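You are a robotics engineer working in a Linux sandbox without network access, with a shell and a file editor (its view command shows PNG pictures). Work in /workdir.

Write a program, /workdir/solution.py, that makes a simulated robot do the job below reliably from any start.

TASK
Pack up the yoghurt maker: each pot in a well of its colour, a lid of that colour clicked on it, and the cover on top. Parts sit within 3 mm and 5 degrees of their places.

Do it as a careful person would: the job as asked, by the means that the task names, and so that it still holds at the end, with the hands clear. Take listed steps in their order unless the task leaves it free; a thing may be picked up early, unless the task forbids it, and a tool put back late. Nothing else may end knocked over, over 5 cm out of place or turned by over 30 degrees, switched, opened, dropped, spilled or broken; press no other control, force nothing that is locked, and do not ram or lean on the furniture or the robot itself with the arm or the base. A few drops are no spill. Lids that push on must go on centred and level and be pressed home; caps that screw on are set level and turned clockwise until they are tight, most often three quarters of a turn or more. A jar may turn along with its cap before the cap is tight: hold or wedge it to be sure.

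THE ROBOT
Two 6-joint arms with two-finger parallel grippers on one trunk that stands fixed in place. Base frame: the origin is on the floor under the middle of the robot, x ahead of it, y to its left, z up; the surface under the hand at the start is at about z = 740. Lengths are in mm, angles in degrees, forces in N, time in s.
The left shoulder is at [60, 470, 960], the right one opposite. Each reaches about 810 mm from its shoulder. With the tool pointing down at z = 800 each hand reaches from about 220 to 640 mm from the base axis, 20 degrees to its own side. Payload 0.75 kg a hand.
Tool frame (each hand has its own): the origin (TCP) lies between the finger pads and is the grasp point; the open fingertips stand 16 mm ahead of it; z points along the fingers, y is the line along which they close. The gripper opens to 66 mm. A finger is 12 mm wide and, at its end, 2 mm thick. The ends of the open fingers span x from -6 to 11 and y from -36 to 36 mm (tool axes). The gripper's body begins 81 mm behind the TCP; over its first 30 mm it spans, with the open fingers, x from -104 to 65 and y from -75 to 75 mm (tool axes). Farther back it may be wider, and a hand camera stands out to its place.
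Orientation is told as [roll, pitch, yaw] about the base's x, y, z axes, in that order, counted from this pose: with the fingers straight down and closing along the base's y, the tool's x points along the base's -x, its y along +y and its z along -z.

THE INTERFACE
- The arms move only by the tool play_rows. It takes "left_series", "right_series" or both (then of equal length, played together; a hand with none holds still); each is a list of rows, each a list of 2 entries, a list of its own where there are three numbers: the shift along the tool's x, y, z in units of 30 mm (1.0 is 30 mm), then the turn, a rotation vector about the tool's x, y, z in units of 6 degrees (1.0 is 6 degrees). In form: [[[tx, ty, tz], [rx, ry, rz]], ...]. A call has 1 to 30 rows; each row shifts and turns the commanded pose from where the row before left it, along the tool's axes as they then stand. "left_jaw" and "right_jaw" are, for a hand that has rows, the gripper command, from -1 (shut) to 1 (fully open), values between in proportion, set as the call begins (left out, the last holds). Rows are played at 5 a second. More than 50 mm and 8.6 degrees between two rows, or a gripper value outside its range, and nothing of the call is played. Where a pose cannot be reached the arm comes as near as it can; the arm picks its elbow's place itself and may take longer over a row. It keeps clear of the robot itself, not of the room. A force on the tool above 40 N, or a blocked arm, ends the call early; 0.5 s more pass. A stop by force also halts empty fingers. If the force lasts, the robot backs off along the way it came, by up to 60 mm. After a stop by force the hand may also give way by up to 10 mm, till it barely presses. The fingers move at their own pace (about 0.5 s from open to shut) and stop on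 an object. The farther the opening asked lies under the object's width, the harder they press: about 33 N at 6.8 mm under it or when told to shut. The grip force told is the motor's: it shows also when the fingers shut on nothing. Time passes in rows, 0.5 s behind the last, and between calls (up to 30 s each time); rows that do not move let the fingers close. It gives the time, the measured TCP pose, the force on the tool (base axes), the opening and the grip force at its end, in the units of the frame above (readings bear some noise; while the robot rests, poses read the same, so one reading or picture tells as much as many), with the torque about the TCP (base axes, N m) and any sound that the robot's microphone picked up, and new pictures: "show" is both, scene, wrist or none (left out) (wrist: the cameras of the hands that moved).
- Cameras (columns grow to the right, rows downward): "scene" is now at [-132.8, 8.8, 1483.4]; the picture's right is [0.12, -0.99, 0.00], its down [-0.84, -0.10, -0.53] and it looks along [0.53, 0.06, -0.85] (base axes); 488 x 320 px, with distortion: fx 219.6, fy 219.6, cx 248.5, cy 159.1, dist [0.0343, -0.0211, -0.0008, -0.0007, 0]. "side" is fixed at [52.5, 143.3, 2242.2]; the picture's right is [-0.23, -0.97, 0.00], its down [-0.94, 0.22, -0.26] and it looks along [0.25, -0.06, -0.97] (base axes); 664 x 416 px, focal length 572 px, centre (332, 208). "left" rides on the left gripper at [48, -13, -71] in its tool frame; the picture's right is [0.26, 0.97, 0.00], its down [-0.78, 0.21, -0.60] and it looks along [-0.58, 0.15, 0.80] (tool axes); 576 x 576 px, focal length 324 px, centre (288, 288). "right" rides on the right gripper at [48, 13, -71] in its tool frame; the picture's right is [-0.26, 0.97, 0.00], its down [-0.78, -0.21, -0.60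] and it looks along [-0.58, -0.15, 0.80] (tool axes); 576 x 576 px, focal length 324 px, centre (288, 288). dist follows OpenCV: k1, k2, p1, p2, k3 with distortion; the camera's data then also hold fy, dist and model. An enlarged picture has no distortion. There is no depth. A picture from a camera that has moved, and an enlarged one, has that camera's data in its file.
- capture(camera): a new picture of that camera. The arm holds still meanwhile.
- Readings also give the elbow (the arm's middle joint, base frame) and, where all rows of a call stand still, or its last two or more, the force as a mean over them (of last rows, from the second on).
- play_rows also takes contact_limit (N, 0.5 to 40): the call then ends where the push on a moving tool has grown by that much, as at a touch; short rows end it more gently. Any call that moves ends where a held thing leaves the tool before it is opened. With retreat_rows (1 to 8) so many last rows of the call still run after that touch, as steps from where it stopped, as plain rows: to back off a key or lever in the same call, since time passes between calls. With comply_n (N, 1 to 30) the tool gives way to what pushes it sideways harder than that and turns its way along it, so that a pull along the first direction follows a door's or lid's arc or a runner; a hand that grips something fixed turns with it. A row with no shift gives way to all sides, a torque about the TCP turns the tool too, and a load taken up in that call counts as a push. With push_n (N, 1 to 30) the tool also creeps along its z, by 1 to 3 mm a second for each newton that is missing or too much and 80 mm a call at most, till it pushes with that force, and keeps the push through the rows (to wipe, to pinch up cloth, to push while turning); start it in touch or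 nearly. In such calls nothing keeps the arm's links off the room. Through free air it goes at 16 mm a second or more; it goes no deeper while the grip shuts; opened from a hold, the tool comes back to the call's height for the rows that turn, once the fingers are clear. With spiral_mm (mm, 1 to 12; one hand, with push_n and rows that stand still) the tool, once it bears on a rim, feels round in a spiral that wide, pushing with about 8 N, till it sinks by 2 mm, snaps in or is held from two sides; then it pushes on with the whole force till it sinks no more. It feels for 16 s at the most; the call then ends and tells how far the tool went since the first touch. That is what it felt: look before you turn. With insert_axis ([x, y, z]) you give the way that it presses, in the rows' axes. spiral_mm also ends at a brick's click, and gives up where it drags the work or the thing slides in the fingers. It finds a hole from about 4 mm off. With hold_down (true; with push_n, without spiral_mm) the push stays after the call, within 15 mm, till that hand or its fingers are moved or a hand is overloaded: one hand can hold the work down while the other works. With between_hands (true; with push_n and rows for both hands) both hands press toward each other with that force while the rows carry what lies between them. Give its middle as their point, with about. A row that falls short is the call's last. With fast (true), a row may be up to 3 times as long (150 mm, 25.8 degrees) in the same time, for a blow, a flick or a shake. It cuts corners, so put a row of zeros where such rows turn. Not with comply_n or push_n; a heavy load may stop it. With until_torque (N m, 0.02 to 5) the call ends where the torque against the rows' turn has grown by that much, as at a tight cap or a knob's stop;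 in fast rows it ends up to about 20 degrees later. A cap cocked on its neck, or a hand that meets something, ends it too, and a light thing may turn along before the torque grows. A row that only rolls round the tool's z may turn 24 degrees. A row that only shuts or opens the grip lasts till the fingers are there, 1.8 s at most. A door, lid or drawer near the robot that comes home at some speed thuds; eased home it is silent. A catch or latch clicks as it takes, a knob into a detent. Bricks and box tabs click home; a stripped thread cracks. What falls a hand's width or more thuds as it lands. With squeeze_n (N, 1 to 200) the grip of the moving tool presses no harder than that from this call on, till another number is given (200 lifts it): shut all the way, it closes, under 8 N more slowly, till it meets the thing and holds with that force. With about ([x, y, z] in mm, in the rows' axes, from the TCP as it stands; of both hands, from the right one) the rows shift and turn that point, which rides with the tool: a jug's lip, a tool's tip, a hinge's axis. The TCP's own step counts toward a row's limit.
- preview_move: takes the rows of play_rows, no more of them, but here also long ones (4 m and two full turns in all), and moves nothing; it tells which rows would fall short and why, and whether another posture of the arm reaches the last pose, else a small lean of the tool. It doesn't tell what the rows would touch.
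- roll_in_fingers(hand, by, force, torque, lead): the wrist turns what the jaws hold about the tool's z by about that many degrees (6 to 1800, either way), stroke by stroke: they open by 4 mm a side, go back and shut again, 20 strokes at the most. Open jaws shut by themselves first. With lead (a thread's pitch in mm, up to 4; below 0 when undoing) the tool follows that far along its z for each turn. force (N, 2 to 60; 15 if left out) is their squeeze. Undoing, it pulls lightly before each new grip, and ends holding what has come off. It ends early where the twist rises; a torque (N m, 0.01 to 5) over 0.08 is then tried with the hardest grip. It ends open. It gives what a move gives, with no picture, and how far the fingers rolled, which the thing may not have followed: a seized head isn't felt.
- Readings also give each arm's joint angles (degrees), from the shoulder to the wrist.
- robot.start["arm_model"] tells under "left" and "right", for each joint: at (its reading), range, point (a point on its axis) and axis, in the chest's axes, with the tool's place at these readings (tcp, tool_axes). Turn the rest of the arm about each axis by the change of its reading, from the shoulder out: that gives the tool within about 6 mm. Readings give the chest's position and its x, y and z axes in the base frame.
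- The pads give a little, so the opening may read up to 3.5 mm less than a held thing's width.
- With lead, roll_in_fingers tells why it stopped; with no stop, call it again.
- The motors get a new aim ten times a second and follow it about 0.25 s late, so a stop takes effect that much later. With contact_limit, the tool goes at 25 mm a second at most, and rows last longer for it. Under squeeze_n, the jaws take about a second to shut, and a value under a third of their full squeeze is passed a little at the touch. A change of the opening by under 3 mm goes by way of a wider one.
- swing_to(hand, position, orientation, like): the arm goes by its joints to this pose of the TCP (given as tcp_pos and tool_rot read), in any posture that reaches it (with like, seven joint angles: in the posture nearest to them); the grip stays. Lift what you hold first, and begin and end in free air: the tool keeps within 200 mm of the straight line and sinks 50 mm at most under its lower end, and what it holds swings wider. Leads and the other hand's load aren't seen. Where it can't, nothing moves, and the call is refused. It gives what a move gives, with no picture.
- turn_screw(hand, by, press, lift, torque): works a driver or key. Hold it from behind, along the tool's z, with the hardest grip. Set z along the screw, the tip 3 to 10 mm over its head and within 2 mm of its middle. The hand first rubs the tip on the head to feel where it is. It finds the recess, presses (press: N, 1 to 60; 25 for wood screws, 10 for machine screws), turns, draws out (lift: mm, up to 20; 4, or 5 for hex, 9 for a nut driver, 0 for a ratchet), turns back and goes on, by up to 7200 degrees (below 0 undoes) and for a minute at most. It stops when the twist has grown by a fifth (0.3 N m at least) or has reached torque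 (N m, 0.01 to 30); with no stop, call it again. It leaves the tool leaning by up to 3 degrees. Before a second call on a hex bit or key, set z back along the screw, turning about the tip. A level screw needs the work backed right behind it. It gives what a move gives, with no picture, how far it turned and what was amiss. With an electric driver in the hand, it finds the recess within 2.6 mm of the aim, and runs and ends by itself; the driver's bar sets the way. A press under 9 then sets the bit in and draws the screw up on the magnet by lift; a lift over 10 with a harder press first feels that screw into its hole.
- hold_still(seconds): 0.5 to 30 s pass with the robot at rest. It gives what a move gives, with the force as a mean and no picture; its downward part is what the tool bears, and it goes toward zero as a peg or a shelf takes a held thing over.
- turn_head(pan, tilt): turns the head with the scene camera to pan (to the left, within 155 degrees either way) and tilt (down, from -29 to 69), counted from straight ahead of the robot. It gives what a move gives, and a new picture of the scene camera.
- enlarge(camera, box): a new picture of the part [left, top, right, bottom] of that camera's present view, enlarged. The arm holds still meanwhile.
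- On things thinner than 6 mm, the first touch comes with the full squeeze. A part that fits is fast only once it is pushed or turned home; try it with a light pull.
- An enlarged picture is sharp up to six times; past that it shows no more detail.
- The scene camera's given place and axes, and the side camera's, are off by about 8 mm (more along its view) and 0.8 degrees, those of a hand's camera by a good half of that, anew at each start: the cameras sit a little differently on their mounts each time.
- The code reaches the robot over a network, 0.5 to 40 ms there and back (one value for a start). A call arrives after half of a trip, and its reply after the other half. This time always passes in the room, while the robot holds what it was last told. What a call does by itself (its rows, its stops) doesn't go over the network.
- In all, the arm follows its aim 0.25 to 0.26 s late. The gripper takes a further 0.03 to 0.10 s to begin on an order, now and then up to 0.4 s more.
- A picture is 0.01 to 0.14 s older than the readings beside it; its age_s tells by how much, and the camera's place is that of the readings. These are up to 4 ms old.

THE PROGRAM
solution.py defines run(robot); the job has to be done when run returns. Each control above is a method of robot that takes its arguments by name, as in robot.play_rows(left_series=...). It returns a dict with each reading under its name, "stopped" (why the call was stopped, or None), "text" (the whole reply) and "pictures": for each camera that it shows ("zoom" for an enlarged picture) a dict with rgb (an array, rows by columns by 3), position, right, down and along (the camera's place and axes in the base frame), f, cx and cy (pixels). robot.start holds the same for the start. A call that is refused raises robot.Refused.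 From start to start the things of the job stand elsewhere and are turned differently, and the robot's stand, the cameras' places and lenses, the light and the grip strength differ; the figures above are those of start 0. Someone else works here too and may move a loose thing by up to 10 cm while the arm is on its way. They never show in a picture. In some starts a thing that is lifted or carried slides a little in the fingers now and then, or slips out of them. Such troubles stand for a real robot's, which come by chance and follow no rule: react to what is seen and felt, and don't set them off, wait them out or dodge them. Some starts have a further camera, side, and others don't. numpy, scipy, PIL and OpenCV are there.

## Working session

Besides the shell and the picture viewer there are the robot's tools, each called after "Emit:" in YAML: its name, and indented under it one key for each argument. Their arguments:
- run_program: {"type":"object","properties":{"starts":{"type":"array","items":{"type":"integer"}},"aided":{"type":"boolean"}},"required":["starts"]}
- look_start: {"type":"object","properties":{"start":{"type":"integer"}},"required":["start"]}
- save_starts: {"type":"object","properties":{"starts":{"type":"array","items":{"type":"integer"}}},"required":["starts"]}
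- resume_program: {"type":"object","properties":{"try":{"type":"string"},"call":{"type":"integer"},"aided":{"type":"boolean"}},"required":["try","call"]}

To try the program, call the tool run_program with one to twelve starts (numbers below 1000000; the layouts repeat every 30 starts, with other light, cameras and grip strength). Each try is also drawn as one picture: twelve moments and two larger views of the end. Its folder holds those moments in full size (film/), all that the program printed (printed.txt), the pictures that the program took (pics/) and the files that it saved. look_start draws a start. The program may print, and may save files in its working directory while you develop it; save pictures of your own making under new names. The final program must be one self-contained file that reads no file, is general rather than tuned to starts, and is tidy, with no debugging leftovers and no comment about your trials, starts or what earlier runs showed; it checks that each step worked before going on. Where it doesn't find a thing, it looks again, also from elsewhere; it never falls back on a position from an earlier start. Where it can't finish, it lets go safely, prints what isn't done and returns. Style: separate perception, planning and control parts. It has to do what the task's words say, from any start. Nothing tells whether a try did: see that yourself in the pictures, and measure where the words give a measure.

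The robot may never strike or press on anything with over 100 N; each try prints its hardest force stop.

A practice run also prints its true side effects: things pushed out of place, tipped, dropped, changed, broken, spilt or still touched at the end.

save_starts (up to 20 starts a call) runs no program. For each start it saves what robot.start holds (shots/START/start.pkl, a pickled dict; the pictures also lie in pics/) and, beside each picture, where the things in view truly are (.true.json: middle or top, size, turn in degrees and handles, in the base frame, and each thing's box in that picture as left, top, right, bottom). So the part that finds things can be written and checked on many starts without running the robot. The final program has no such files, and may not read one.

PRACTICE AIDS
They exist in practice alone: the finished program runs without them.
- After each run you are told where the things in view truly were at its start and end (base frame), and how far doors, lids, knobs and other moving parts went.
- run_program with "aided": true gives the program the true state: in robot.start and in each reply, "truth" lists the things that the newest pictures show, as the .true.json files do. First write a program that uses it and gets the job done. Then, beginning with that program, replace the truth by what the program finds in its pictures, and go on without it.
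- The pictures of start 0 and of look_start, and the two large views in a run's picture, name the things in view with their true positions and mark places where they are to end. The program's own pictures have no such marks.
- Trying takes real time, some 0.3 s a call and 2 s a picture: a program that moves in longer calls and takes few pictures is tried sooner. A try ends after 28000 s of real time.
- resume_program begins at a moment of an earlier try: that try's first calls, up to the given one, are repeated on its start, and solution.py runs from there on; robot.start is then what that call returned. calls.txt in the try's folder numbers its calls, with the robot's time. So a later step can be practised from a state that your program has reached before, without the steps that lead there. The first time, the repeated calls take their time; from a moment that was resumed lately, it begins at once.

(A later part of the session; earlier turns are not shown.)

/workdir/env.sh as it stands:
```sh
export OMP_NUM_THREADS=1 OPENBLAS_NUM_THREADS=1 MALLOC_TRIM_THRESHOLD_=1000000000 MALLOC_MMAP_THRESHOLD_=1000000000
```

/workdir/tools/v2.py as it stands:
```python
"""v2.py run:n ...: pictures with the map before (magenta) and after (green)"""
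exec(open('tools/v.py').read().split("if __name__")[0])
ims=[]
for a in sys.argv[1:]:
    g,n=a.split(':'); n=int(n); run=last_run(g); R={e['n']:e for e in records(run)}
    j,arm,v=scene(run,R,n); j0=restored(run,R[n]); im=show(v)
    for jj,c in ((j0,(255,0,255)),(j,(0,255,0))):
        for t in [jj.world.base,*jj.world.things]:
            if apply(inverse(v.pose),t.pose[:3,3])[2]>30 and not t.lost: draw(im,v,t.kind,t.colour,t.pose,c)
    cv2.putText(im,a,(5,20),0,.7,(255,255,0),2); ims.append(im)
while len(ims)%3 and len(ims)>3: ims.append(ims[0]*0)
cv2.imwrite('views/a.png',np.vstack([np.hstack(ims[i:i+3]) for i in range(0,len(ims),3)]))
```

Emit:
run_program:
  starts: [142,143,144,145,146,147,148,149,150,151,152,153]

```text
start 142: the program ran to its end; ended at 809 s after 437 calls; force stops 0; side effects: none; picture: runs/034_start142/film.png
truly, at the start (base frame, mm): yoghurt maker base middle [469.0, 180.0, 767.0], turned -90.0 degrees; yoghurt pot middle [698.0, -166.0, 774.0], turned -41.0 degrees; yoghurt pot middle [638.0, 0.0, 774.0], turned -93.0 degrees; yoghurt pot middle [444.0, -82.0, 782.0], turned 180.0 degrees; yoghurt pot middle [616.0, -364.0, 774.0], turned 119.0 degrees; yoghurt pot middle [616.0, 133.0, 774.0], turned 162.0 degrees; yoghurt pot middle [423.0, -332.0, 774.0], turned 12.0 degrees; clear cover middle [555.0, 549.0, 788.0], turned 6.0 degrees; pot lid middle [316.0, 523.0, 756.0], turned 159.0 degrees; pot lid middle [329.0, -94.0, 756.0], turned -118.0 degrees; pot lid middle [344.0, 708.0, 748.0], turned 137.0 degrees; pot lid middle [317.0, 207.0, 748.0], turned 83.0 degrees; pot lid middle [593.0, -91.0, 755.0], turned -21.0 degrees; pot lid middle [319.0, 295.0, 748.0], turned -50.0 degrees;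 parts board middle [443.0, -105.0, 744.0], turned -89.0 degrees
truly, at the end (base frame, mm): yoghurt maker base middle [469.0, 180.0, 767.0], turned -90.0 degrees; yoghurt pot middle [429.0, 250.0, 796.0], turned 83.0 degrees; yoghurt pot middle [429.0, 180.0, 796.0], turned 12.0 degrees; yoghurt pot middle [429.0, 110.0, 796.0], turned -170.0 degrees; yoghurt pot middle [507.0, 249.0, 796.0], turned -167.0 degrees; yoghurt pot middle [508.0, 179.0, 796.0], turned 159.0 degrees; yoghurt pot middle [507.0, 110.0, 796.0], turned 58.0 degrees; clear cover middle [468.0, 181.0, 828.0], turned -90.0 degrees; pot lid middle [508.0, 179.0, 830.0], turned 105.0 degrees; pot lid middle [507.0, 110.0, 830.0], turned -93.0 degrees; pot lid middle [507.0, 249.0, 830.0], turned 101.0 degrees; pot lid middle [429.0, 110.0, 830.0], turned 54.0 degrees; pot lid middle [429.0, 250.0, 830.0], turned 94.0 degrees; pot lid middle [429.0, 180.0, 830.0], turned -25.0 degrees; parts board middle [449.0, 470.0, 744.0], turned -90.0 degrees

start 143: the program ran to its end; ended at 678 s after 373 calls; force stops 0; side effects: none; picture: runs/034_start143/film.png
truly, at the start (base frame, mm): yoghurt maker base middle [469.0, 280.0, 767.0], turned -90.0 degrees; yoghurt pot middle [364.0, 6.0, 782.0], turned 132.0 degrees; yoghurt pot middle [361.0, -206.0, 774.0], turned -44.0 degrees; yoghurt pot middle [625.0, 306.0, 774.0], turned 111.0 degrees; yoghurt pot middle [374.0, 103.0, 782.0], turned -105.0 degrees; yoghurt pot middle [580.0, 100.0, 782.0], turned -91.0 degrees; yoghurt pot middle [324.0, -92.0, 782.0], turned 118.0 degrees; clear cover middle [511.0, 662.0, 790.0], turned 112.0 degrees; pot lid middle [334.0, 581.0, 756.0], turned -106.0 degrees;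 pot lid middle [457.0, 102.0, 756.0], turned 19.0 degrees; pot lid middle [335.0, 725.0, 753.0], turned -91.0 degrees; pot lid middle [456.0, 16.0, 756.0], turned 78.0 degrees; pot lid middle [556.0, -180.0, 752.0], turned 90.0 degrees; pot lid middle [531.0, 447.0, 756.0], turned -99.0 degrees; parts board middle [444.0, -11.0, 744.0], turned -93.0 degrees; parts board middle [449.0, 570.0, 744.0], turned -90.0 degrees
truly, at the end (base frame, mm): yoghurt maker base middle [469.0, 280.0, 767.0], turned -90.0 degrees; yoghurt pot middle [507.0, 280.0, 796.0], turned 145.0 degrees; yoghurt pot middle [429.0, 280.0, 796.0], turned -19.0 degrees; yoghurt pot middle [429.0, 210.0, 796.0], turned 81.0 degrees; yoghurt pot middle [508.0, 350.0, 796.0], turned -90.0 degrees; yoghurt pot middle [429.0, 350.0, 796.0], turned -105.0 degrees; yoghurt pot middle [509.0, 209.0, 796.0], turned 152.0 degrees; clear cover middle [468.0, 280.0, 828.0], turned -90.0 degrees; pot lid middle [507.0, 280.0, 830.0], turned -161.0 degrees; pot lid middle [509.0, 209.0, 830.0], turned 52.0 degrees; pot lid middle [429.0, 210.0, 830.0], turned -168.0 degrees; pot lid middle [508.0, 350.0, 830.0], turned 92.0 degrees; pot lid middle [429.0, 350.0, 830.0], turned 128.0 degrees; pot lid middle [429.0, 280.0, 830.0], turned -63.0 degrees

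start 144: the program ran to its end; ended at 862 s after 479 calls; force stops 0; side effects: none; picture: runs/034_start144/film.png
truly, at the start (base frame, mm): yoghurt maker base middle [517.0, 180.0, 767.0], turned -96.0 degrees; yoghurt pot middle [621.0, -176.0, 778.0], turned 177.0 degrees; yoghurt pot middle [702.0, -248.0, 774.0], turned 149.0 degrees; yoghurt pot middle [320.0, 96.0, 774.0], turned 155.0 degrees; yoghurt pot middle [404.0, -340.0, 774.0], turned -113.0 degrees; yoghurt pot middle [467.0, -126.0, 782.0], turned -74.0 degrees; yoghurt pot middle [361.0, -5.0, 782.0], turned 123.0 degrees; clear cover middle [572.0, 515.0, 790.0], turned 8.0 degrees; pot lid middle [339.0, 360.0, 756.0], turned 46.0 degrees; pot lid middle [565.0, -95.0, 756.0], turned -100.0 degrees; pot lid middle [388.0, 603.0, 756.0], turned -99.0 degrees; pot lid middle [320.0, -211.0, 756.0], turned -14.0 degrees; pot lid middle [596.0, -281.0, 748.0], turned 94.0 degrees; pot lid middle [338.0, 271.0, 748.0], turned -11.0 degrees; parts board middle [449.0, -110.0, 744.0], turned -90.0 degrees; parts board middle [449.0, 470.0, 744.0], turned -90.0 degrees
truly, at the end (base frame, mm): yoghurt maker base middle [517.0, 180.0, 767.0], turned -96.0 degrees; yoghurt pot middle [485.0, 254.0, 796.0], turned -157.0 degrees; yoghurt pot middle [478.0, 184.0, 796.0], turned -150.0 degrees; yoghurt pot middle [562.0, 246.0, 796.0], turned 156.0 degrees; yoghurt pot middle [471.0, 115.0, 796.0], turned 31.0 degrees; yoghurt pot middle [556.0, 177.0, 796.0], turned -51.0 degrees; yoghurt pot middle [549.0, 106.0, 796.0], turned 144.0 degrees; clear cover middle [516.0, 180.0, 828.0], turned -96.0 degrees; pot lid middle [556.0, 177.0, 830.0], turned 86.0 degrees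; pot lid middle [478.0, 184.0, 830.0], turned -69.0 degrees; pot lid middle [562.0, 246.0, 830.0], turned -67.0 degrees; pot lid middle [471.0, 115.0, 830.0], turned 24.0 degrees; pot lid middle [485.0, 254.0, 830.0], turned 68.0 degrees; pot lid middle [549.0, 106.0, 830.0], turned 48.0 degrees; parts board middle [449.0, 470.0, 744.0], turned -90.0 degrees

start 145: the program ran to its end; ended at 686 s after 380 calls; force stops 0; side effects: none; picture: runs/034_start145/film.png
truly, at the start (base frame, mm): yoghurt maker base middle [412.0, 81.0, 767.0], turned 90.0 degrees; yoghurt pot middle [378.0, -440.0, 774.0], turned -83.0 degrees; yoghurt pot middle [520.0, -296.0, 782.0], turned -78.0 degrees; yoghurt pot middle [560.0, 75.0, 774.0], turned 3.0 degrees; yoghurt pot middle [611.0, -457.0, 774.0], turned 150.0 degrees; yoghurt pot middle [581.0, -2.0, 774.0], turned -12.0 degrees; yoghurt pot middle [700.0, -233.0, 774.0], turned 133.0 degrees; clear cover middle [550.0, 366.0, 790.0], turned -86.0 degrees; pot lid middle [314.0, 351.0, 756.0], turned 95.0 degrees; pot lid middle [422.0, -207.0, 756.0], turned 109.0 degrees; pot lid middle [456.0, 570.0, 748.0], turned 178.0 degrees; pot lid middle [343.0, -110.0, 756.0], turned 120.0 degrees; pot lid middle [328.0, -223.0, 756.0], turned -171.0 degrees; pot lid middle [602.0, 160.0, 748.0], turned -164.0 degrees; parts board middle [426.0, -204.0, 744.0], turned -89.0 degrees; parts board middle [441.0, 363.0, 744.0], turned -88.0 degrees
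truly, at the end (base frame, mm): yoghurt maker base middle [412.0, 81.0, 767.0], turned 90.0 degrees; yoghurt pot middle [451.0, 10.0, 796.0], turned 14.0 degrees; yoghurt pot middle [373.0, 151.0, 796.0], turned 35.0 degrees; yoghurt pot middle [372.0, 11.0, 796.0], turned -25.0 degrees; yoghurt pot middle [451.0, 151.0, 796.0], turned -171.0 degrees; yoghurt pot middle [372.0, 81.0, 796.0], turned -14.0 degrees; yoghurt pot middle [450.0, 81.0, 796.0], turned 156.0 degrees; clear cover middle [411.0, 81.0, 828.0], turned -90.0 degrees; pot lid middle [372.0, 81.0, 830.0], turned 68.0 degrees; pot lid middle [373.0, 151.0, 830.0], turned -123.0 degrees; pot lid middle [451.0, 151.0, 830.0], turned 174.0 degrees; pot lid middle [372.0, 11.0, 830.0], turned 125.0 degrees; pot lid middle [451.0, 10.0, 830.0], turned -113.0 degrees; pot lid middle [450.0, 81.0, 830.0], turned 160.0 degrees

start 146: the program ran to its end; ended at 731 s after 406 calls; force stops 0; side effects: none; picture: runs/034_start146/film.png
truly, at the start (base frame, mm): yoghurt maker base middle [392.0, 133.0, 767.0], turned 92.0 degrees; yoghurt pot middle [530.0, -390.0, 774.0], turned 16.0 degrees; yoghurt pot middle [537.0, -189.0, 782.0], turned 161.0 degrees; yoghurt pot middle [556.0, 107.0, 774.0], turned 66.0 degrees; yoghurt pot middle [428.0, -135.0, 782.0], turned 128.0 degrees; yoghurt pot middle [674.0, -174.0, 774.0], turned -153.0 degrees; yoghurt pot middle [433.0, -306.0, 780.0], turned -58.0 degrees; clear cover middle [495.0, 492.0, 790.0], turned -84.0 degrees; pot lid middle [344.0, 420.0, 756.0], turned -90.0 degrees; pot lid middle [542.0, 231.0, 748.0], turned 89.0 degrees; pot lid middle [317.0, 521.0, 756.0], turned 159.0 degrees; pot lid middle [511.0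, -49.0, 756.0], turned -108.0 degrees; pot lid middle [363.0, -406.0, 748.0], turned 143.0 degrees; pot lid middle [344.0, 328.0, 756.0], turned -90.0 degrees; parts board middle [441.0, -154.0, 744.0], turned -91.0 degrees; parts board middle [449.0, 420.0, 744.0], turned -90.0 degrees
truly, at the end (base frame, mm): yoghurt maker base middle [392.0, 133.0, 767.0], turned 92.0 degrees; yoghurt pot middle [353.0, 132.0, 796.0], turned 89.0 degrees; yoghurt pot middle [430.0, 134.0, 796.0], turned -162.0 degrees; yoghurt pot middle [427.0, 204.0, 796.0], turned 66.0 degrees; yoghurt pot middle [356.0, 62.0, 796.0], turned 147.0 degrees; yoghurt pot middle [433.0, 65.0, 796.0], turned -136.0 degrees; yoghurt pot middle [349.0, 202.0, 796.0], turned -9.0 degrees; clear cover middle [391.0, 134.0, 828.0], turned -88.0 degrees; pot lid middle [433.0, 65.0, 830.0], turned -137.0 degrees; pot lid middle [349.0, 202.0, 830.0], turned 83.0 degrees; pot lid middle [356.0, 62.0, 830.0], turned 74.0 degrees; pot lid middle [427.0, 204.0, 830.0], turned -93.0 degrees; pot lid middle [353.0, 132.0, 830.0], turned 4.0 degrees; pot lid middle [430.0, 134.0, 830.0], turned -95.0 degrees; parts board middle [449.0, 420.0, 744.0], turned -90.0 degrees

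start 147: the program ran to its end; ended at 805 s after 432 calls; force stops 0; side effects: none; picture: runs/034_start147/film.png
truly, at the start (base frame, mm): yoghurt maker base middle [351.0, 161.0, 767.0], turned 3.0 degrees; yoghurt pot middle [545.0, 13.0, 774.0], turned 42.0 degrees; yoghurt pot middle [483.0, -286.0, 782.0], turned -88.0 degrees; yoghurt pot middle [562.0, 135.0, 774.0], turned 86.0 degrees; yoghurt pot middle [383.0, -249.0, 782.0], turned -1.0 degrees; yoghurt pot middle [627.0, -294.0, 774.0], turned 109.0 degrees; yoghurt pot middle [673.0, -188.0, 774.0], turned -77.0 degrees; clear cover middle [447.0, 420.0, 790.0], turned -90.0 degrees; pot lid middle [547.0, 229.0, 748.0], turned -141.0 degrees; pot lid middle [325.0, -152.0, 756.0], turned 62.0 degrees; pot lid middle [294.0, 512.0, 756.0], turned -90.0 degrees; pot lid middle [445.0, -449.0, 748.0], turned 74.0 degrees; pot lid middle [444.0, -60.0, 756.0], turned -93.0 degrees; pot lid middle [278.0, 629.0, 748.0], turned 95.0 degrees; parts board middle [383.0, -147.0, 744.0], turned -93.0 degrees; parts board middle [399.0, 420.0, 744.0], turned -90.0 degrees
truly, at the end (base frame, mm): yoghurt maker base middle [351.0, 161.0, 767.0], turned 3.0 degrees; yoghurt pot middle [349.0, 200.0, 796.0], turned 76.0 degrees; yoghurt pot middle [353.0, 122.0, 796.0], turned -56.0 degrees; yoghurt pot middle [423.0, 125.0, 796.0], turned 76.0 degrees; yoghurt pot middle [279.0, 197.0, 796.0], turned 41.0 degrees; yoghurt pot middle [283.0, 119.0, 796.0], turned 139.0 degrees; yoghurt pot middle [419.0, 203.0, 796.0], turned -2.0 degrees; clear cover middle [351.0, 161.0, 828.0], turned 3.0 degrees; pot lid middle [283.0, 119.0, 830.0], turned -152.0 degrees; pot lid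 middle [419.0, 203.0, 830.0], turned 102.0 degrees; pot lid middle [279.0, 197.0, 830.0], turned -139.0 degrees; pot lid middle [423.0, 125.0, 830.0], turned 44.0 degrees; pot lid middle [349.0, 200.0, 830.0], turned -81.0 degrees; pot lid middle [353.0, 122.0, 830.0], turned 59.0 degrees; parts board middle [399.0, 420.0, 744.0], turned -90.0 degrees
Setback: the blue lid is not where it was.
Setback: the left arm was stopped: stopped in row 10 (left hand): the held thing left the tool; the commanded pose is now the measured one.

start 148: the program ran to its end; ended at 718 s after 391 calls; force stops 0; side effects: none; picture: runs/034_start148/film.png
truly, at the start (base frame, mm): yoghurt maker base middle [419.0, 130.0, 767.0], turned -90.0 degrees; yoghurt pot middle [591.0, -396.0, 774.0], turned 106.0 degrees; yoghurt pot middle [392.0, -273.0, 782.0], turned -96.0 degrees; yoghurt pot middle [270.0, 87.0, 774.0], turned -149.0 degrees; yoghurt pot middle [400.0, -180.0, 782.0], turned 54.0 degrees; yoghurt pot middle [413.0, -88.0, 782.0], turned 143.0 degrees; yoghurt pot middle [569.0, -142.0, 778.0], turned 88.0 degrees; clear cover middle [471.0, 413.0, 790.0], turned -93.0 degrees; pot lid middle [293.0, 433.0, 756.0], turned -128.0 degrees; pot lid middle [301.0, -68.0, 756.0], turned -90.0 degrees; pot lid middle [325.0, 530.0, 756.0], turned 111.0 degrees; pot lid middle [279.0, -172.0, 756.0], turned 157.0 degrees; pot lid middle [310.0, -289.0, 756.0], turned -89.0 degrees; pot lid middle [314.0, 329.0, 756.0], turned -93.0 degrees; parts board middle [399.0, -160.0, 744.0], turned -90.0 degrees; parts board middle [424.0, 415.0, 744.0], turned -93.0 degrees
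truly, at the end (base frame, mm): yoghurt maker base middle [419.0, 130.0, 767.0], turned -90.0 degrees; yoghurt pot middle [380.0, 199.0, 796.0], turned 103.0 degrees; yoghurt pot middle [379.0, 131.0, 796.0], turned 26.0 degrees; yoghurt pot middle [380.0, 61.0, 796.0], turned -170.0 degrees; yoghurt pot middle [458.0, 201.0, 796.0], turned 87.0 degrees; yoghurt pot middle [457.0, 131.0, 796.0], turned 160.0 degrees; yoghurt pot middle [458.0, 60.0, 796.0], turned 109.0 degrees; clear cover middle [418.0, 130.0, 828.0], turned -90.0 degrees; pot lid middle [457.0, 131.0, 830.0], turned -157.0 degrees; pot lid middle [458.0, 60.0, 830.0], turned -71.0 degrees; pot lid middle [380.0, 61.0, 830.0], turned 57.0 degrees; pot lid middle [458.0, 201.0, 830.0], turned -167.0 degrees; pot lid middle [380.0, 199.0, 830.0], turned -106.0 degrees; pot lid middle [379.0, 131.0, 830.0], turned -121.0 degrees; parts board middle [424.0, 415.0, 744.0], turned -93.0 degrees

start 149: the program ran to its end; ended at 747 s after 417 calls; force stops 0; side effects: none; picture: runs/034_start149/film.png
truly, at the start (base frame, mm): yoghurt maker base middle [469.0, 80.0, 767.0], turned -90.0 degrees; yoghurt pot middle [460.0, -500.0, 774.0], turned -35.0 degrees; yoghurt pot middle [530.0, -369.0, 780.0], turned 127.0 degrees; yoghurt pot middle [635.0, 65.0, 774.0], turned 13.0 degrees; yoghurt pot middle [431.0, -291.0, 782.0], turned -119.0 degrees; yoghurt pot middle [747.0, -207.0, 774.0], turned 34.0 degrees; yoghurt pot middle [557.0, -128.0, 782.0], turned 0.0 degrees; clear cover middle [497.0, 370.0, 790.0], turned -90.0 degrees; pot lid middle [344.0, 370.0, 756.0], turned -90.0 degrees; pot lid middle [310.0, -110.0, 756.0], turned 36.0 degrees; pot lid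 middle [343.0, 577.0, 748.0], turned -156.0 degrees; pot lid middle [328.0, -210.0, 756.0], turned -91.0 degrees; pot lid middle [429.0, -137.0, 756.0], turned 179.0 degrees; pot lid middle [329.0, 252.0, 756.0], turned 168.0 degrees; parts board middle [426.0, -212.0, 744.0], turned -91.0 degrees; parts board middle [449.0, 370.0, 744.0], turned -90.0 degrees
truly, at the end (base frame, mm): yoghurt maker base middle [469.0, 80.0, 767.0], turned -90.0 degrees; yoghurt pot middle [508.0, 79.0, 796.0], turned -80.0 degrees; yoghurt pot middle [429.0, 80.0, 796.0], turned -143.0 degrees; yoghurt pot middle [508.0, 150.0, 796.0], turned 2.0 degrees; yoghurt pot middle [429.0, 10.0, 796.0], turned -92.0 degrees; yoghurt pot middle [431.0, 150.0, 796.0], turned -38.0 degrees; yoghurt pot middle [509.0, 11.0, 796.0], turned 13.0 degrees; clear cover middle [469.0, 79.0, 828.0], turned -90.0 degrees; pot lid middle [508.0, 79.0, 830.0], turned -121.0 degrees; pot lid middle [509.0, 11.0, 830.0], turned 58.0 degrees; pot lid middle [508.0, 150.0, 830.0], turned -179.0 degrees; pot lid middle [429.0, 10.0, 830.0], turned -34.0 degrees; pot lid middle [431.0, 150.0, 830.0], turned -84.0 degrees; pot lid middle [429.0, 80.0, 830.0], turned 150.0 degrees

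start 150: the program ran to its end; ended at 814 s after 450 calls; force stops 0; side effects: none; picture: runs/034_start150/film.png
truly, at the start (base frame, mm): yoghurt maker base middle [509.0, 129.0, 767.0], turned 177.0 degrees; yoghurt pot middle [537.0, -138.0, 782.0], turned 78.0 degrees; yoghurt pot middle [657.0, -310.0, 774.0], turned -46.0 degrees; yoghurt pot middle [552.0, -422.0, 774.0], turned -177.0 degrees; yoghurt pot middle [722.0, -205.0, 774.0], turned -80.0 degrees; yoghurt pot middle [591.0, -44.0, 782.0], turned -159.0 degrees; yoghurt pot middle [330.0, -183.0, 782.0], turned -99.0 degrees; clear cover middle [504.0, 418.0, 790.0], turned -89.0 degrees; pot lid middle [328.0, 381.0, 756.0], turned -3.0 degrees; pot lid middle [309.0, 51.0, 748.0], turned -67.0 degrees; pot lid middle [319.0, 562.0, 753.0], turned 91.0 degrees; pot lid middle [445.0, -60.0, 756.0], turned 142.0 degrees; pot lid middle [374.0, -443.0, 748.0], turned -75.0 degrees; pot lid middle [347.0, 297.0, 756.0], turned -74.0 degrees; parts board middle [449.0, -160.0, 744.0], turned -90.0 degrees; parts board middle [456.0, 417.0, 744.0], turned -89.0 degrees
truly, at the end (base frame, mm): yoghurt maker base middle [509.0, 129.0, 767.0], turned 177.0 degrees; yoghurt pot middle [582.0, 164.0, 796.0], turned 131.0 degrees; yoghurt pot middle [437.0, 95.0, 796.0], turned -5.0 degrees; yoghurt pot middle [577.0, 85.0, 796.0], turned 176.0 degrees; yoghurt pot middle [441.0, 173.0, 796.0], turned -34.0 degrees; yoghurt pot middle [508.0, 90.0, 796.0], turned -148.0 degrees; yoghurt pot middle [510.0, 168.0, 796.0], turned -93.0 degrees; clear cover middle [510.0, 130.0, 828.0], turned -3.0 degrees; pot lid middle [582.0, 164.0, 830.0], turned 57.0 degrees;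 pot lid middle [437.0, 95.0, 830.0], turned -93.0 degrees; pot lid middle [441.0, 173.0, 830.0], turned 102.0 degrees; pot lid middle [577.0, 85.0, 830.0], turned 151.0 degrees; pot lid middle [508.0, 90.0, 830.0], turned -80.0 degrees; pot lid middle [510.0, 168.0, 830.0], turned -106.0 degrees; parts board middle [456.0, 417.0, 744.0], turned -89.0 degrees
Setback: the red lid is not where it was.

start 151: the program ran to its end; ended at 653 s after 367 calls; force stops 0; side effects: none; picture: runs/034_start151/film.png
truly, at the start (base frame, mm): yoghurt maker base middle [469.0, 330.0, 767.0], turned -90.0 degrees; yoghurt pot middle [538.0, -20.0, 782.0], turned 39.0 degrees; yoghurt pot middle [330.0, 280.0, 774.0], turned 82.0 degrees; yoghurt pot middle [449.0, 132.0, 782.0], turned -90.0 degrees; yoghurt pot middle [633.0, 189.0, 774.0], turned 161.0 degrees; yoghurt pot middle [606.0, 101.0, 780.0], turned 146.0 degrees; yoghurt pot middle [600.0, -122.0, 778.0], turned 40.0 degrees; clear cover middle [497.0, 620.0, 790.0], turned -90.0 degrees; pot lid middle [434.0, 881.0, 748.0], turned 114.0 degrees; pot lid middle [626.0, 322.0, 748.0], turned 14.0 degrees; pot lid middle [316.0, 619.0, 756.0], turned -63.0 degrees; pot lid middle [415.0, 41.0, 756.0], turned 177.0 degrees; pot lid middle [348.0, -167.0, 748.0], turned 159.0 degrees; pot lid middle [323.0, 533.0, 756.0], turned -90.0 degrees; parts board middle [449.0, 40.0, 744.0], turned -90.0 degrees; parts board middle [449.0, 620.0, 744.0], turned -90.0 degrees
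truly, at the end (base frame, mm): yoghurt maker base middle [469.0, 330.0, 767.0], turned -90.0 degrees; yoghurt pot middle [507.0, 330.0, 796.0], turned 36.0 degrees; yoghurt pot middle [507.0, 260.0, 796.0], turned 72.0 degrees; yoghurt pot middle [507.0, 400.0, 796.0], turned -98.0 degrees; yoghurt pot middle [430.0, 260.0, 796.0], turned -172.0 degrees; yoghurt pot middle [430.0, 401.0, 796.0], turned 94.0 degrees; yoghurt pot middle [430.0, 330.0, 796.0], turned 108.0 degrees; clear cover middle [468.0, 330.0, 828.0], turned 90.0 degrees; pot lid middle [507.0, 330.0, 830.0], turned 108.0 degrees; pot lid middle [430.0, 330.0, 830.0], turned -32.0 degrees; pot lid middle [507.0, 400.0, 830.0], turned -123.0 degrees; pot lid middle [430.0, 260.0, 830.0], turned -173.0 degrees; pot lid middle [430.0, 401.0, 830.0], turned -57.0 degrees; pot lid middle [507.0, 260.0, 830.0], turned -157.0 degrees

start 152: the program ran to its end; ended at 903 s after 492 calls; force stops 0; side effects: none; picture: runs/034_start152/film.png
truly, at the start (base frame, mm): yoghurt maker base middle [467.0, 179.0, 767.0], turned -94.0 degrees; yoghurt pot middle [562.0, -82.0, 782.0], turned -89.0 degrees; yoghurt pot middle [612.0, 7.0, 779.0], turned 176.0 degrees; yoghurt pot middle [484.0, -15.0, 782.0], turned 167.0 degrees; yoghurt pot middle [563.0, -186.0, 782.0], turned -178.0 degrees; yoghurt pot middle [313.0, -20.0, 782.0], turned -58.0 degrees; yoghurt pot middle [661.0, -279.0, 774.0], turned -42.0 degrees; clear cover middle [504.0, 519.0, 790.0], turned 91.0 degrees; pot lid middle [344.0, 470.0, 756.0], turned -90.0 degrees; pot lid middle [361.0, -248.0, 756.0], turned -120.0 degrees; pot lid middle [367.0, 726.0, 748.0], turned -174.0 degrees; pot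 lid middle [386.0, -141.0, 756.0], turned -34.0 degrees; pot lid middle [467.0, -116.0, 756.0], turned -88.0 degrees; pot lid middle [325.0, 390.0, 756.0], turned 102.0 degrees; parts board middle [449.0, -110.0, 744.0], turned -90.0 degrees; parts board middle [449.0, 470.0, 744.0], turned -90.0 degrees
truly, at the end (base frame, mm): yoghurt maker base middle [467.0, 179.0, 767.0], turned -94.0 degrees; yoghurt pot middle [434.0, 253.0, 796.0], turned -61.0 degrees; yoghurt pot middle [428.0, 183.0, 796.0], turned -112.0 degrees; yoghurt pot middle [423.0, 113.0, 796.0], turned 171.0 degrees; yoghurt pot middle [511.0, 246.0, 796.0], turned -147.0 degrees; yoghurt pot middle [506.0, 176.0, 796.0], turned -42.0 degrees; yoghurt pot middle [500.0, 107.0, 796.0], turned 21.0 degrees; clear cover middle [467.0, 180.0, 828.0], turned -94.0 degrees; pot lid middle [506.0, 176.0, 830.0], turned -134.0 degrees; pot lid middle [428.0, 183.0, 830.0], turned -170.0 degrees; pot lid middle [423.0, 113.0, 830.0], turned 162.0 degrees; pot lid middle [511.0, 246.0, 830.0], turned -28.0 degrees; pot lid middle [434.0, 253.0, 830.0], turned -60.0 degrees; pot lid middle [500.0, 107.0, 830.0], turned 140.0 degrees; parts board middle [449.0, 470.0, 744.0], turned -90.0 degrees
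Setback: the right arm was stopped: stopped in row 12 (right hand): the held thing left the tool; the commanded pose is now the measured one.

start 153: the program ran to its end; ended at 817 s after 453 calls; force stops 0; side effects: none; picture: runs/034_start153/film.png
truly, at the start (base frame, mm): yoghurt maker base middle [473.0, 229.0, 767.0], turned -88.0 degrees; yoghurt pot middle [724.0, -116.0, 774.0], turned 141.0 degrees; yoghurt pot middle [603.0, -214.0, 779.0], turned 136.0 degrees; yoghurt pot middle [321.0, -227.0, 774.0], turned 71.0 degrees; yoghurt pot middle [462.0, -105.0, 782.0], turned 166.0 degrees; yoghurt pot middle [622.0, -29.0, 774.0], turned -65.0 degrees; yoghurt pot middle [447.0, -226.0, 778.0], turned 15.0 degrees; clear cover middle [504.0, 565.0, 790.0], turned 83.0 degrees; pot lid middle [309.0, 441.0, 756.0], turned 88.0 degrees; pot lid middle [323.0, 72.0, 755.0], turned 175.0 degrees; pot lid middle [355.0, 538.0, 756.0], turned 174.0 degrees; pot lid middle [376.0, -9.0, 756.0], turned 93.0 degrees; pot lid middle [364.0, -107.0, 756.0], turned 23.0 degrees; pot lid middle [313.0, 179.0, 748.0], turned 151.0 degrees; parts board middle [449.0, -60.0, 744.0], turned -90.0 degrees
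truly, at the end (base frame, mm): yoghurt maker base middle [473.0, 229.0, 767.0], turned -88.0 degrees; yoghurt pot middle [430.0, 298.0, 796.0], turned -134.0 degrees; yoghurt pot middle [514.0, 161.0, 796.0], turned -156.0 degrees; yoghurt pot middle [510.0, 301.0, 796.0], turned -137.0 degrees; yoghurt pot middle [436.0, 158.0, 796.0], turned 150.0 degrees; yoghurt pot middle [511.0, 232.0, 796.0], turned -56.0 degrees; yoghurt pot middle [433.0, 229.0, 796.0], turned 109.0 degrees; clear cover middle [473.0, 229.0, 828.0], turned -88.0 degrees; pot lid middle [511.0, 232.0, 830.0], turned 67.0 degrees; pot lid middle [514.0, 161.0, 830.0], turned 147.0 degrees; pot lid middle [510.0, 301.0, 830.0], turned 141.0 degrees; pot lid middle [436.0, 158.0, 830.0], turned 110.0 degrees; pot lid middle [430.0, 298.0, 830.0], turned 61.0 degrees; pot lid middle [433.0, 229.0, 830.0], turned 167.0 degrees; parts board middle [449.0, 520.0, 744.0], turned -90.0 degrees
```

```bash
cd /workdir && . ./env.sh; ./S 034 | cut -c1-190 | head -120
```

```text
== 034_start142
 60 MOVE left yellow pot 0 False 0.53 7.00
 66 look 0.4s 4 yellow pot [-28.9 -8.3 0. ]
437 END []
== 034_start143
 99 MOVE left blue pot 3 False 2.08 7.00
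104 look 0.7s 1 blue pot [ 9.8 -87.4 0.5]
295 MOVE right red lid None ([410. -20. 748.] 0.00) 8.31 -20.00
305 in hand [-0.12 -5.33 0. 0.41 -0.23 0.71] (0.85 1.00) 56.70
373 END []
== 034_start144
131 MOVE right blue pot 3 False 6.48 40.00
141 in hand [ 0.19 0.29 0. 0.11 -0.01 0.54] (0.87 0.42) 52.80
143 in hand [ 0.09 -0.01 -0. 0. 0.08 -0.01] (0.86 0.41) 52.80
239 MOVE left yellow lid 0 False 2.93 15.00
254 enter [ 2.48 -2.18 8.5 ]
263 enter [ 1.64 -1.17 7.22]
293 MOVE left blue lid 2 False 4.98 -0.00
303 in hand [-0.06 1.08 0.01 -0.86 0.05 -5.16] (0.88 0.99) 55.40
479 END []
== 034_start145
 34 MOVE right red pot 5 False 2.93 15.00
 54 settled 7 [ 0.85 -0.02 -0.04]
 82 MOVE right yellow pot 4 False 2.87 30.00
 93 gap 53.40 [ 1.94 -0.19 4.08] [ 697.77 -230.32 740.32] 0.05
103 floor [1.53 1.42 2.6 ]
243 MOVE left yellow lid 4 False 2.41 15.00
260 enter [ 2.73 -2.46 8.59]
279 MOVE left blue lid 3 False 2.54 -0.00
293 enter [ 1.07 -0.07 7.02]
380 END []
== 034_start146
146 MOVE right red pot 1 False 4.09 25.00
158 in hand [ 0.11 0.96 0.01 0.85 -0.3 -18.31] (0.96 0.94) 46.60
169 MOVE right yellow pot None ([400. -70. 748.] 0.00) 6.81 -0.00
177 gap 52.70 [-0.27 0.17 -0.21] [ 432.76 -297.11 748.89] 18.28
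320 MOVE right red lid 1 False 5.73 -30.00
339 enter [1.42 0.29 7.05]
406 END []
== 034_start147
211 MOVE left blue lid 3 False 1.74 -0.00
216 look 1.9s 0 LOST blue lid UNSEEN blue lid
216 SETBACK the blue lid is not where it was
221 look 0.5s 1 blue lid [ 30.1 -56.4 -6.3]
221 MOVE right blue lid None ([300. -40. 748.] 0.00) 7.23 -10.00
384 MOVE left cover None False 0.89 -0.00
392 SETBACK the left arm was stopped: stopped in row 10 (left hand): the held thing left the tool; the commanded pose is now the measured one
397 look 1.4s 2 cover [15.7 36.5 -1. ]
399 look 0.5s 6 UNSEEN yellow lid yellow lid [-0.3 -0.4 0.2] blue lid [-0.4 -0.6 0.2] red lid [-0.4 -0.4 0.2] blue lid [-0.3 -0.3 0.3] red lid [-0.2 -0.6 0.2]
401 look 0.2s 2 yellow lid [ 0.3 -0.3 -0.3]
401 MOVE left cover None False 0.89 -0.00
432 END []
== 034_start148
272 MOVE left blue lid 2 False 4.32 30.00
280 gap 55.50 [-0.33 -3.6 0.62] [ 279.47 -170.4 746.64] 0.03
391 END []
== 034_start149
147 MOVE right yellow pot 4 False 2.42 25.00
155 gap 52.90 [2.16 0.29 0.41] [ 525.23 -365.5 746.18] 15.18
214 MOVE left yellow lid 0 False 3.19 25.00
230 enter [ 1.58 -1.08 7.4 ]
287 MOVE left blue lid 2 False 2.50 -0.00
305 enter [ 2.26 -2.54 8.64]
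417 END []
== 034_start150
 60 MOVE left blue pot 2 False 1.63 20.00
 80 settled 7 [ 0.39 -0.05 0.72]
182 MOVE right yellow pot 0 False 3.01 30.00
198 enter [ 1.63 1.43 21.71]
319 MOVE left red lid 1 False 2.27 15.00
325 look 1.8s 0 LOST red lid UNSEEN red lid
325 SETBACK the red lid is not where it was
331 look 0.5s 2 red lid [ -5.8 -90.3 -0.3]
331 MOVE left red lid 1 False 5.13 35.00
450 END []
== 034_start151
 39 12 things
 47 survey [] 1
177 MOVE left red pot 5 False 6.94 40.00
186 gap 52.70 [ 0.15 1.17 -0.94] [590.98 98.2 746.98] 19.53
367 END []
== 034_start152
 38 MOVE right yellow pot None ([400. -10. 748.] 0.00) 6.86 25.00
 49 SETBACK the right arm was stopped: stopped in row 12 (right hand): the held thing left the tool; the commanded pose is now the measured one
 54 look 0.7s 4 yellow pot [89.2 4.4 -4.4]
 54 MOVE right yellow pot None ([400. -10. 748.] 0.00) 6.11 15.00
119 MOVE left blue pot 3 False 1.75 20.00
130 look 9.0s 2 LOST yellow pot base [-0.1 -0.1 -0.1]
253 MOVE left red pot 5 False 1.01 15.00
265 in hand [ 0.19 -0.28 -0. 0.6 0.27 -3.13] (0.91 0.86) 52.60
275 MOVE left yellow lid 0 False 2.27 7.00
290 enter [ 3.12 -2.38 9.08]
294 in hand [ 0.03 3.23 -0. -0.6 0.02 0.02] (0.85 0.89) 55.40
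492 END []
== 034_start153
 61 MOVE left yellow pot 0 False 1.03 15.00
 78 enter [ 1.81 -1.43 21.76]
 81 floor [ 1.44 -1.31 2.63]
195 MOVE right yellow pot None ([480. 30. 748.] 0.00) 7.98 -30.00
201 look 0.7s 1 yellow pot [-17.5 -67.2 2.2] tilt 3
284 MOVE left yellow lid 0 False 1.90 -0.00
291 gap 55.90 [ 0.02 -0.02 -0.3 ] [329.16 69.73 749.08] 15.12
305 MOVE left red lid 1 False 1.67 -0.00
323 pressed 14 [ 1.51 -1.21 2.94] False
453 END []
```

View /workdir/runs/034_start147/film.png

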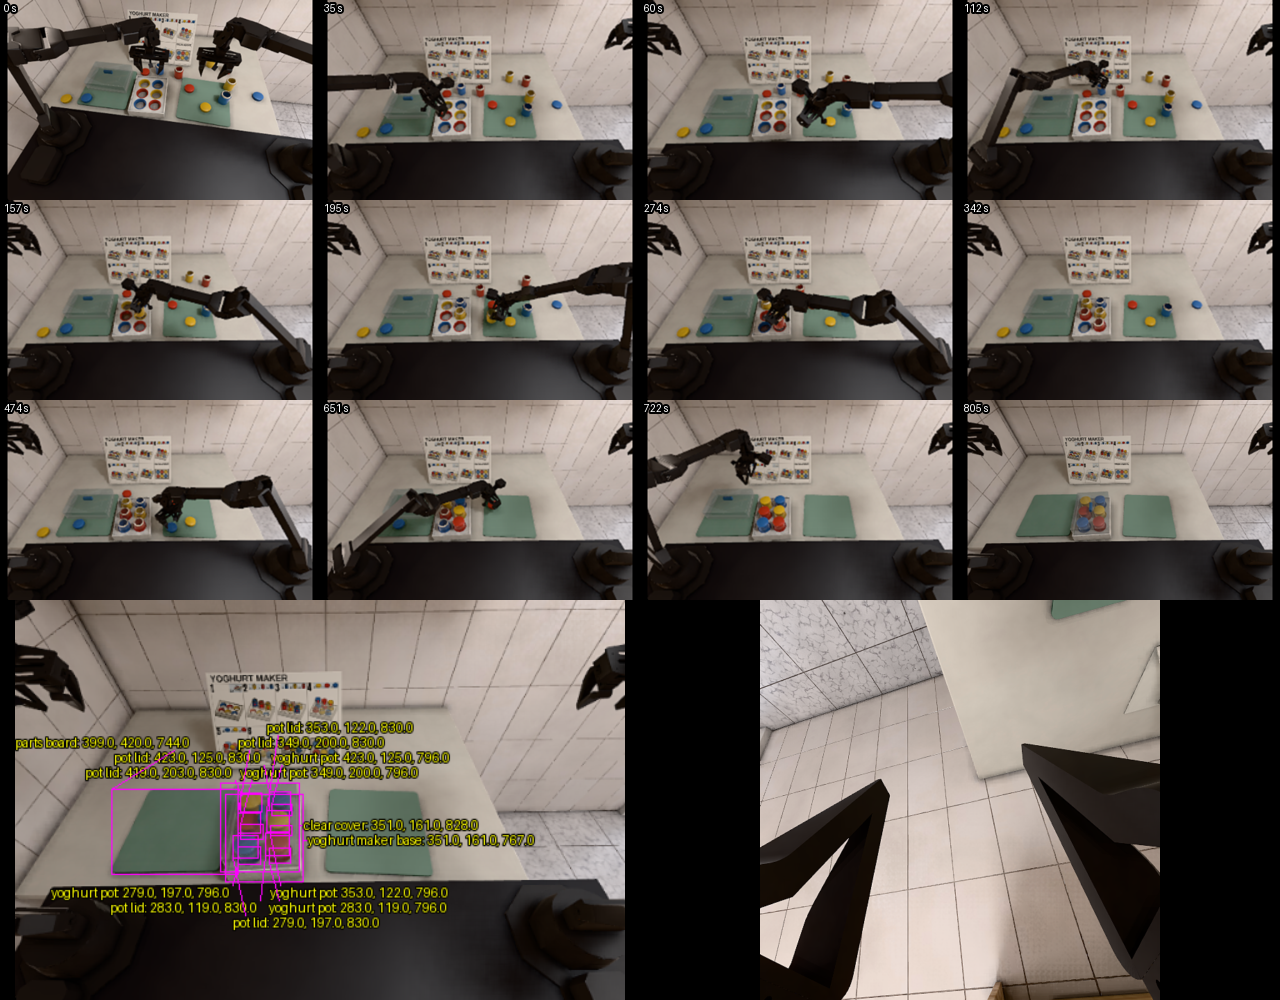

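```bash
cd /workdir && . ./env.sh; ./L 034_start152 170 | awk '$1>=119 && $1<=150'; python tools/v2.py 034_start152:130 034_start152:132 034_start144:141
```

```text
119   look 0.3s 3 red pot [-0.5  0.8 -2.2]
119   left [-0.02 -0.04 51.11  0.83 -0.21 -0.75] True
119 MOVE left blue pot 3 False 1.75 20.00
121   look 0.3s 4 blue pot [-0.1  0.9 -1.2]
124   look 0.4s 3 blue pot [-0.3 -0.5  0.7]
126   gap 53.20 [0.55 0.46 0.25] [489.34 -12.48 747.46] 0.03
128   in hand [ 0.14 -0.01 -0.    0.03  0.19 -0.07] (0.59 0.96) 53.20
128   look 0.2s 3 base [-0.1 -1.4  0.1]
130   in hand [ 0.08  0.01 -0.    0.01  0.1  -0.02] (0.57 0.94) 53.20
130   look 9.0s 2 LOST yellow pot base [-0.1 -0.1 -0.1]
131   settled 0 [ 0.2  -0.51  1.6 ]
132   enter [ 0.08 -0.59 16.35]
133   floor [ 0.29 -0.21 -0.23]
138   look 0.4s 5 blue pot [ 0.8  0.9 -1. ]
138   left [-0.04 -0.03 50.31  0.17  0.33 -1.33] True
138 MOVE right blue pot None ([410. -20. 748.] 0.00) 6.13 7.00
141   look 0.2s 2 blue pot [ 1.4 -0.1 -3.4]
144   look 0.2s 1 blue pot [-1.3 -0.3  0.3]
150   gap 53.00 [-1.27 -0.02 -1.  ] [ 569.92 -183.3   744.12] 0.03Traceback (most recent call last):
  File "/workdir/tools/v2.py", line 6, in <module>
    j,arm,v=scene(run,R,n); j0=restored(run,R[n]); im=show(v)
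            ~~~~~^^^^^^^^^
  File "<string>", line 8, in scene
IndexError: list index out of range
```

View /workdir/views/a.png

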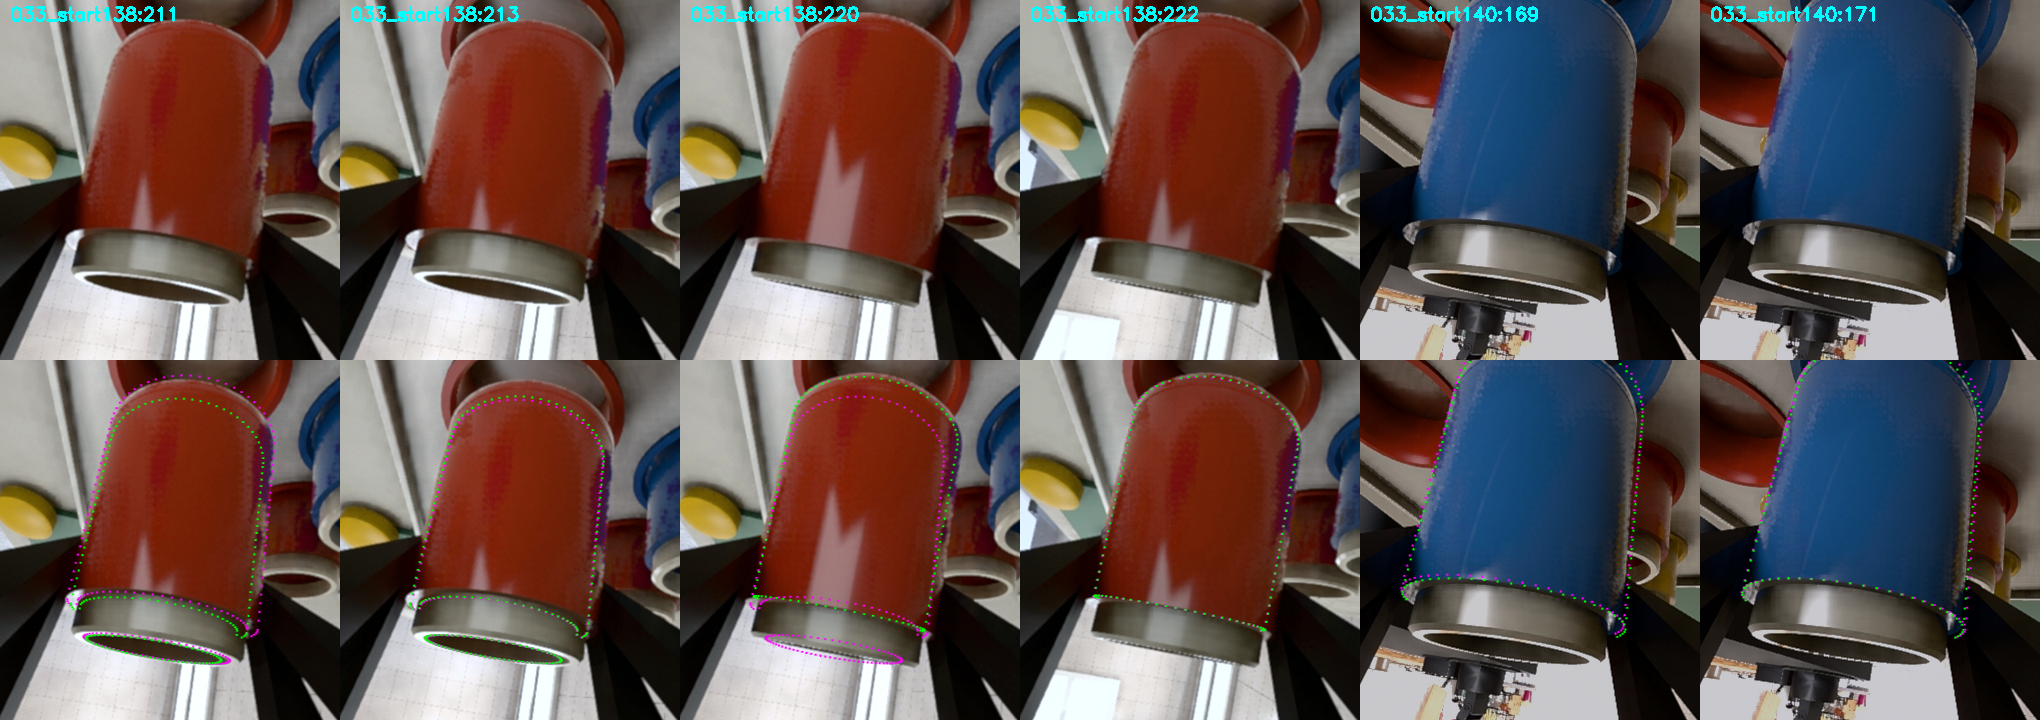

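```bash
cd /workdir && . ./env.sh; python tools/v2.py 034_start152:128 034_start152:130 034_start144:141 && python - <<'EOF'
import cv2; im=cv2.imread('/workdir/views/a.png'); cv2.imwrite('/workdir/views/a.png',cv2.resize(im,None,fx=.8,fy=.8,interpolation=cv2.INTER_AREA))
EOF
```

```text
(no output)
```

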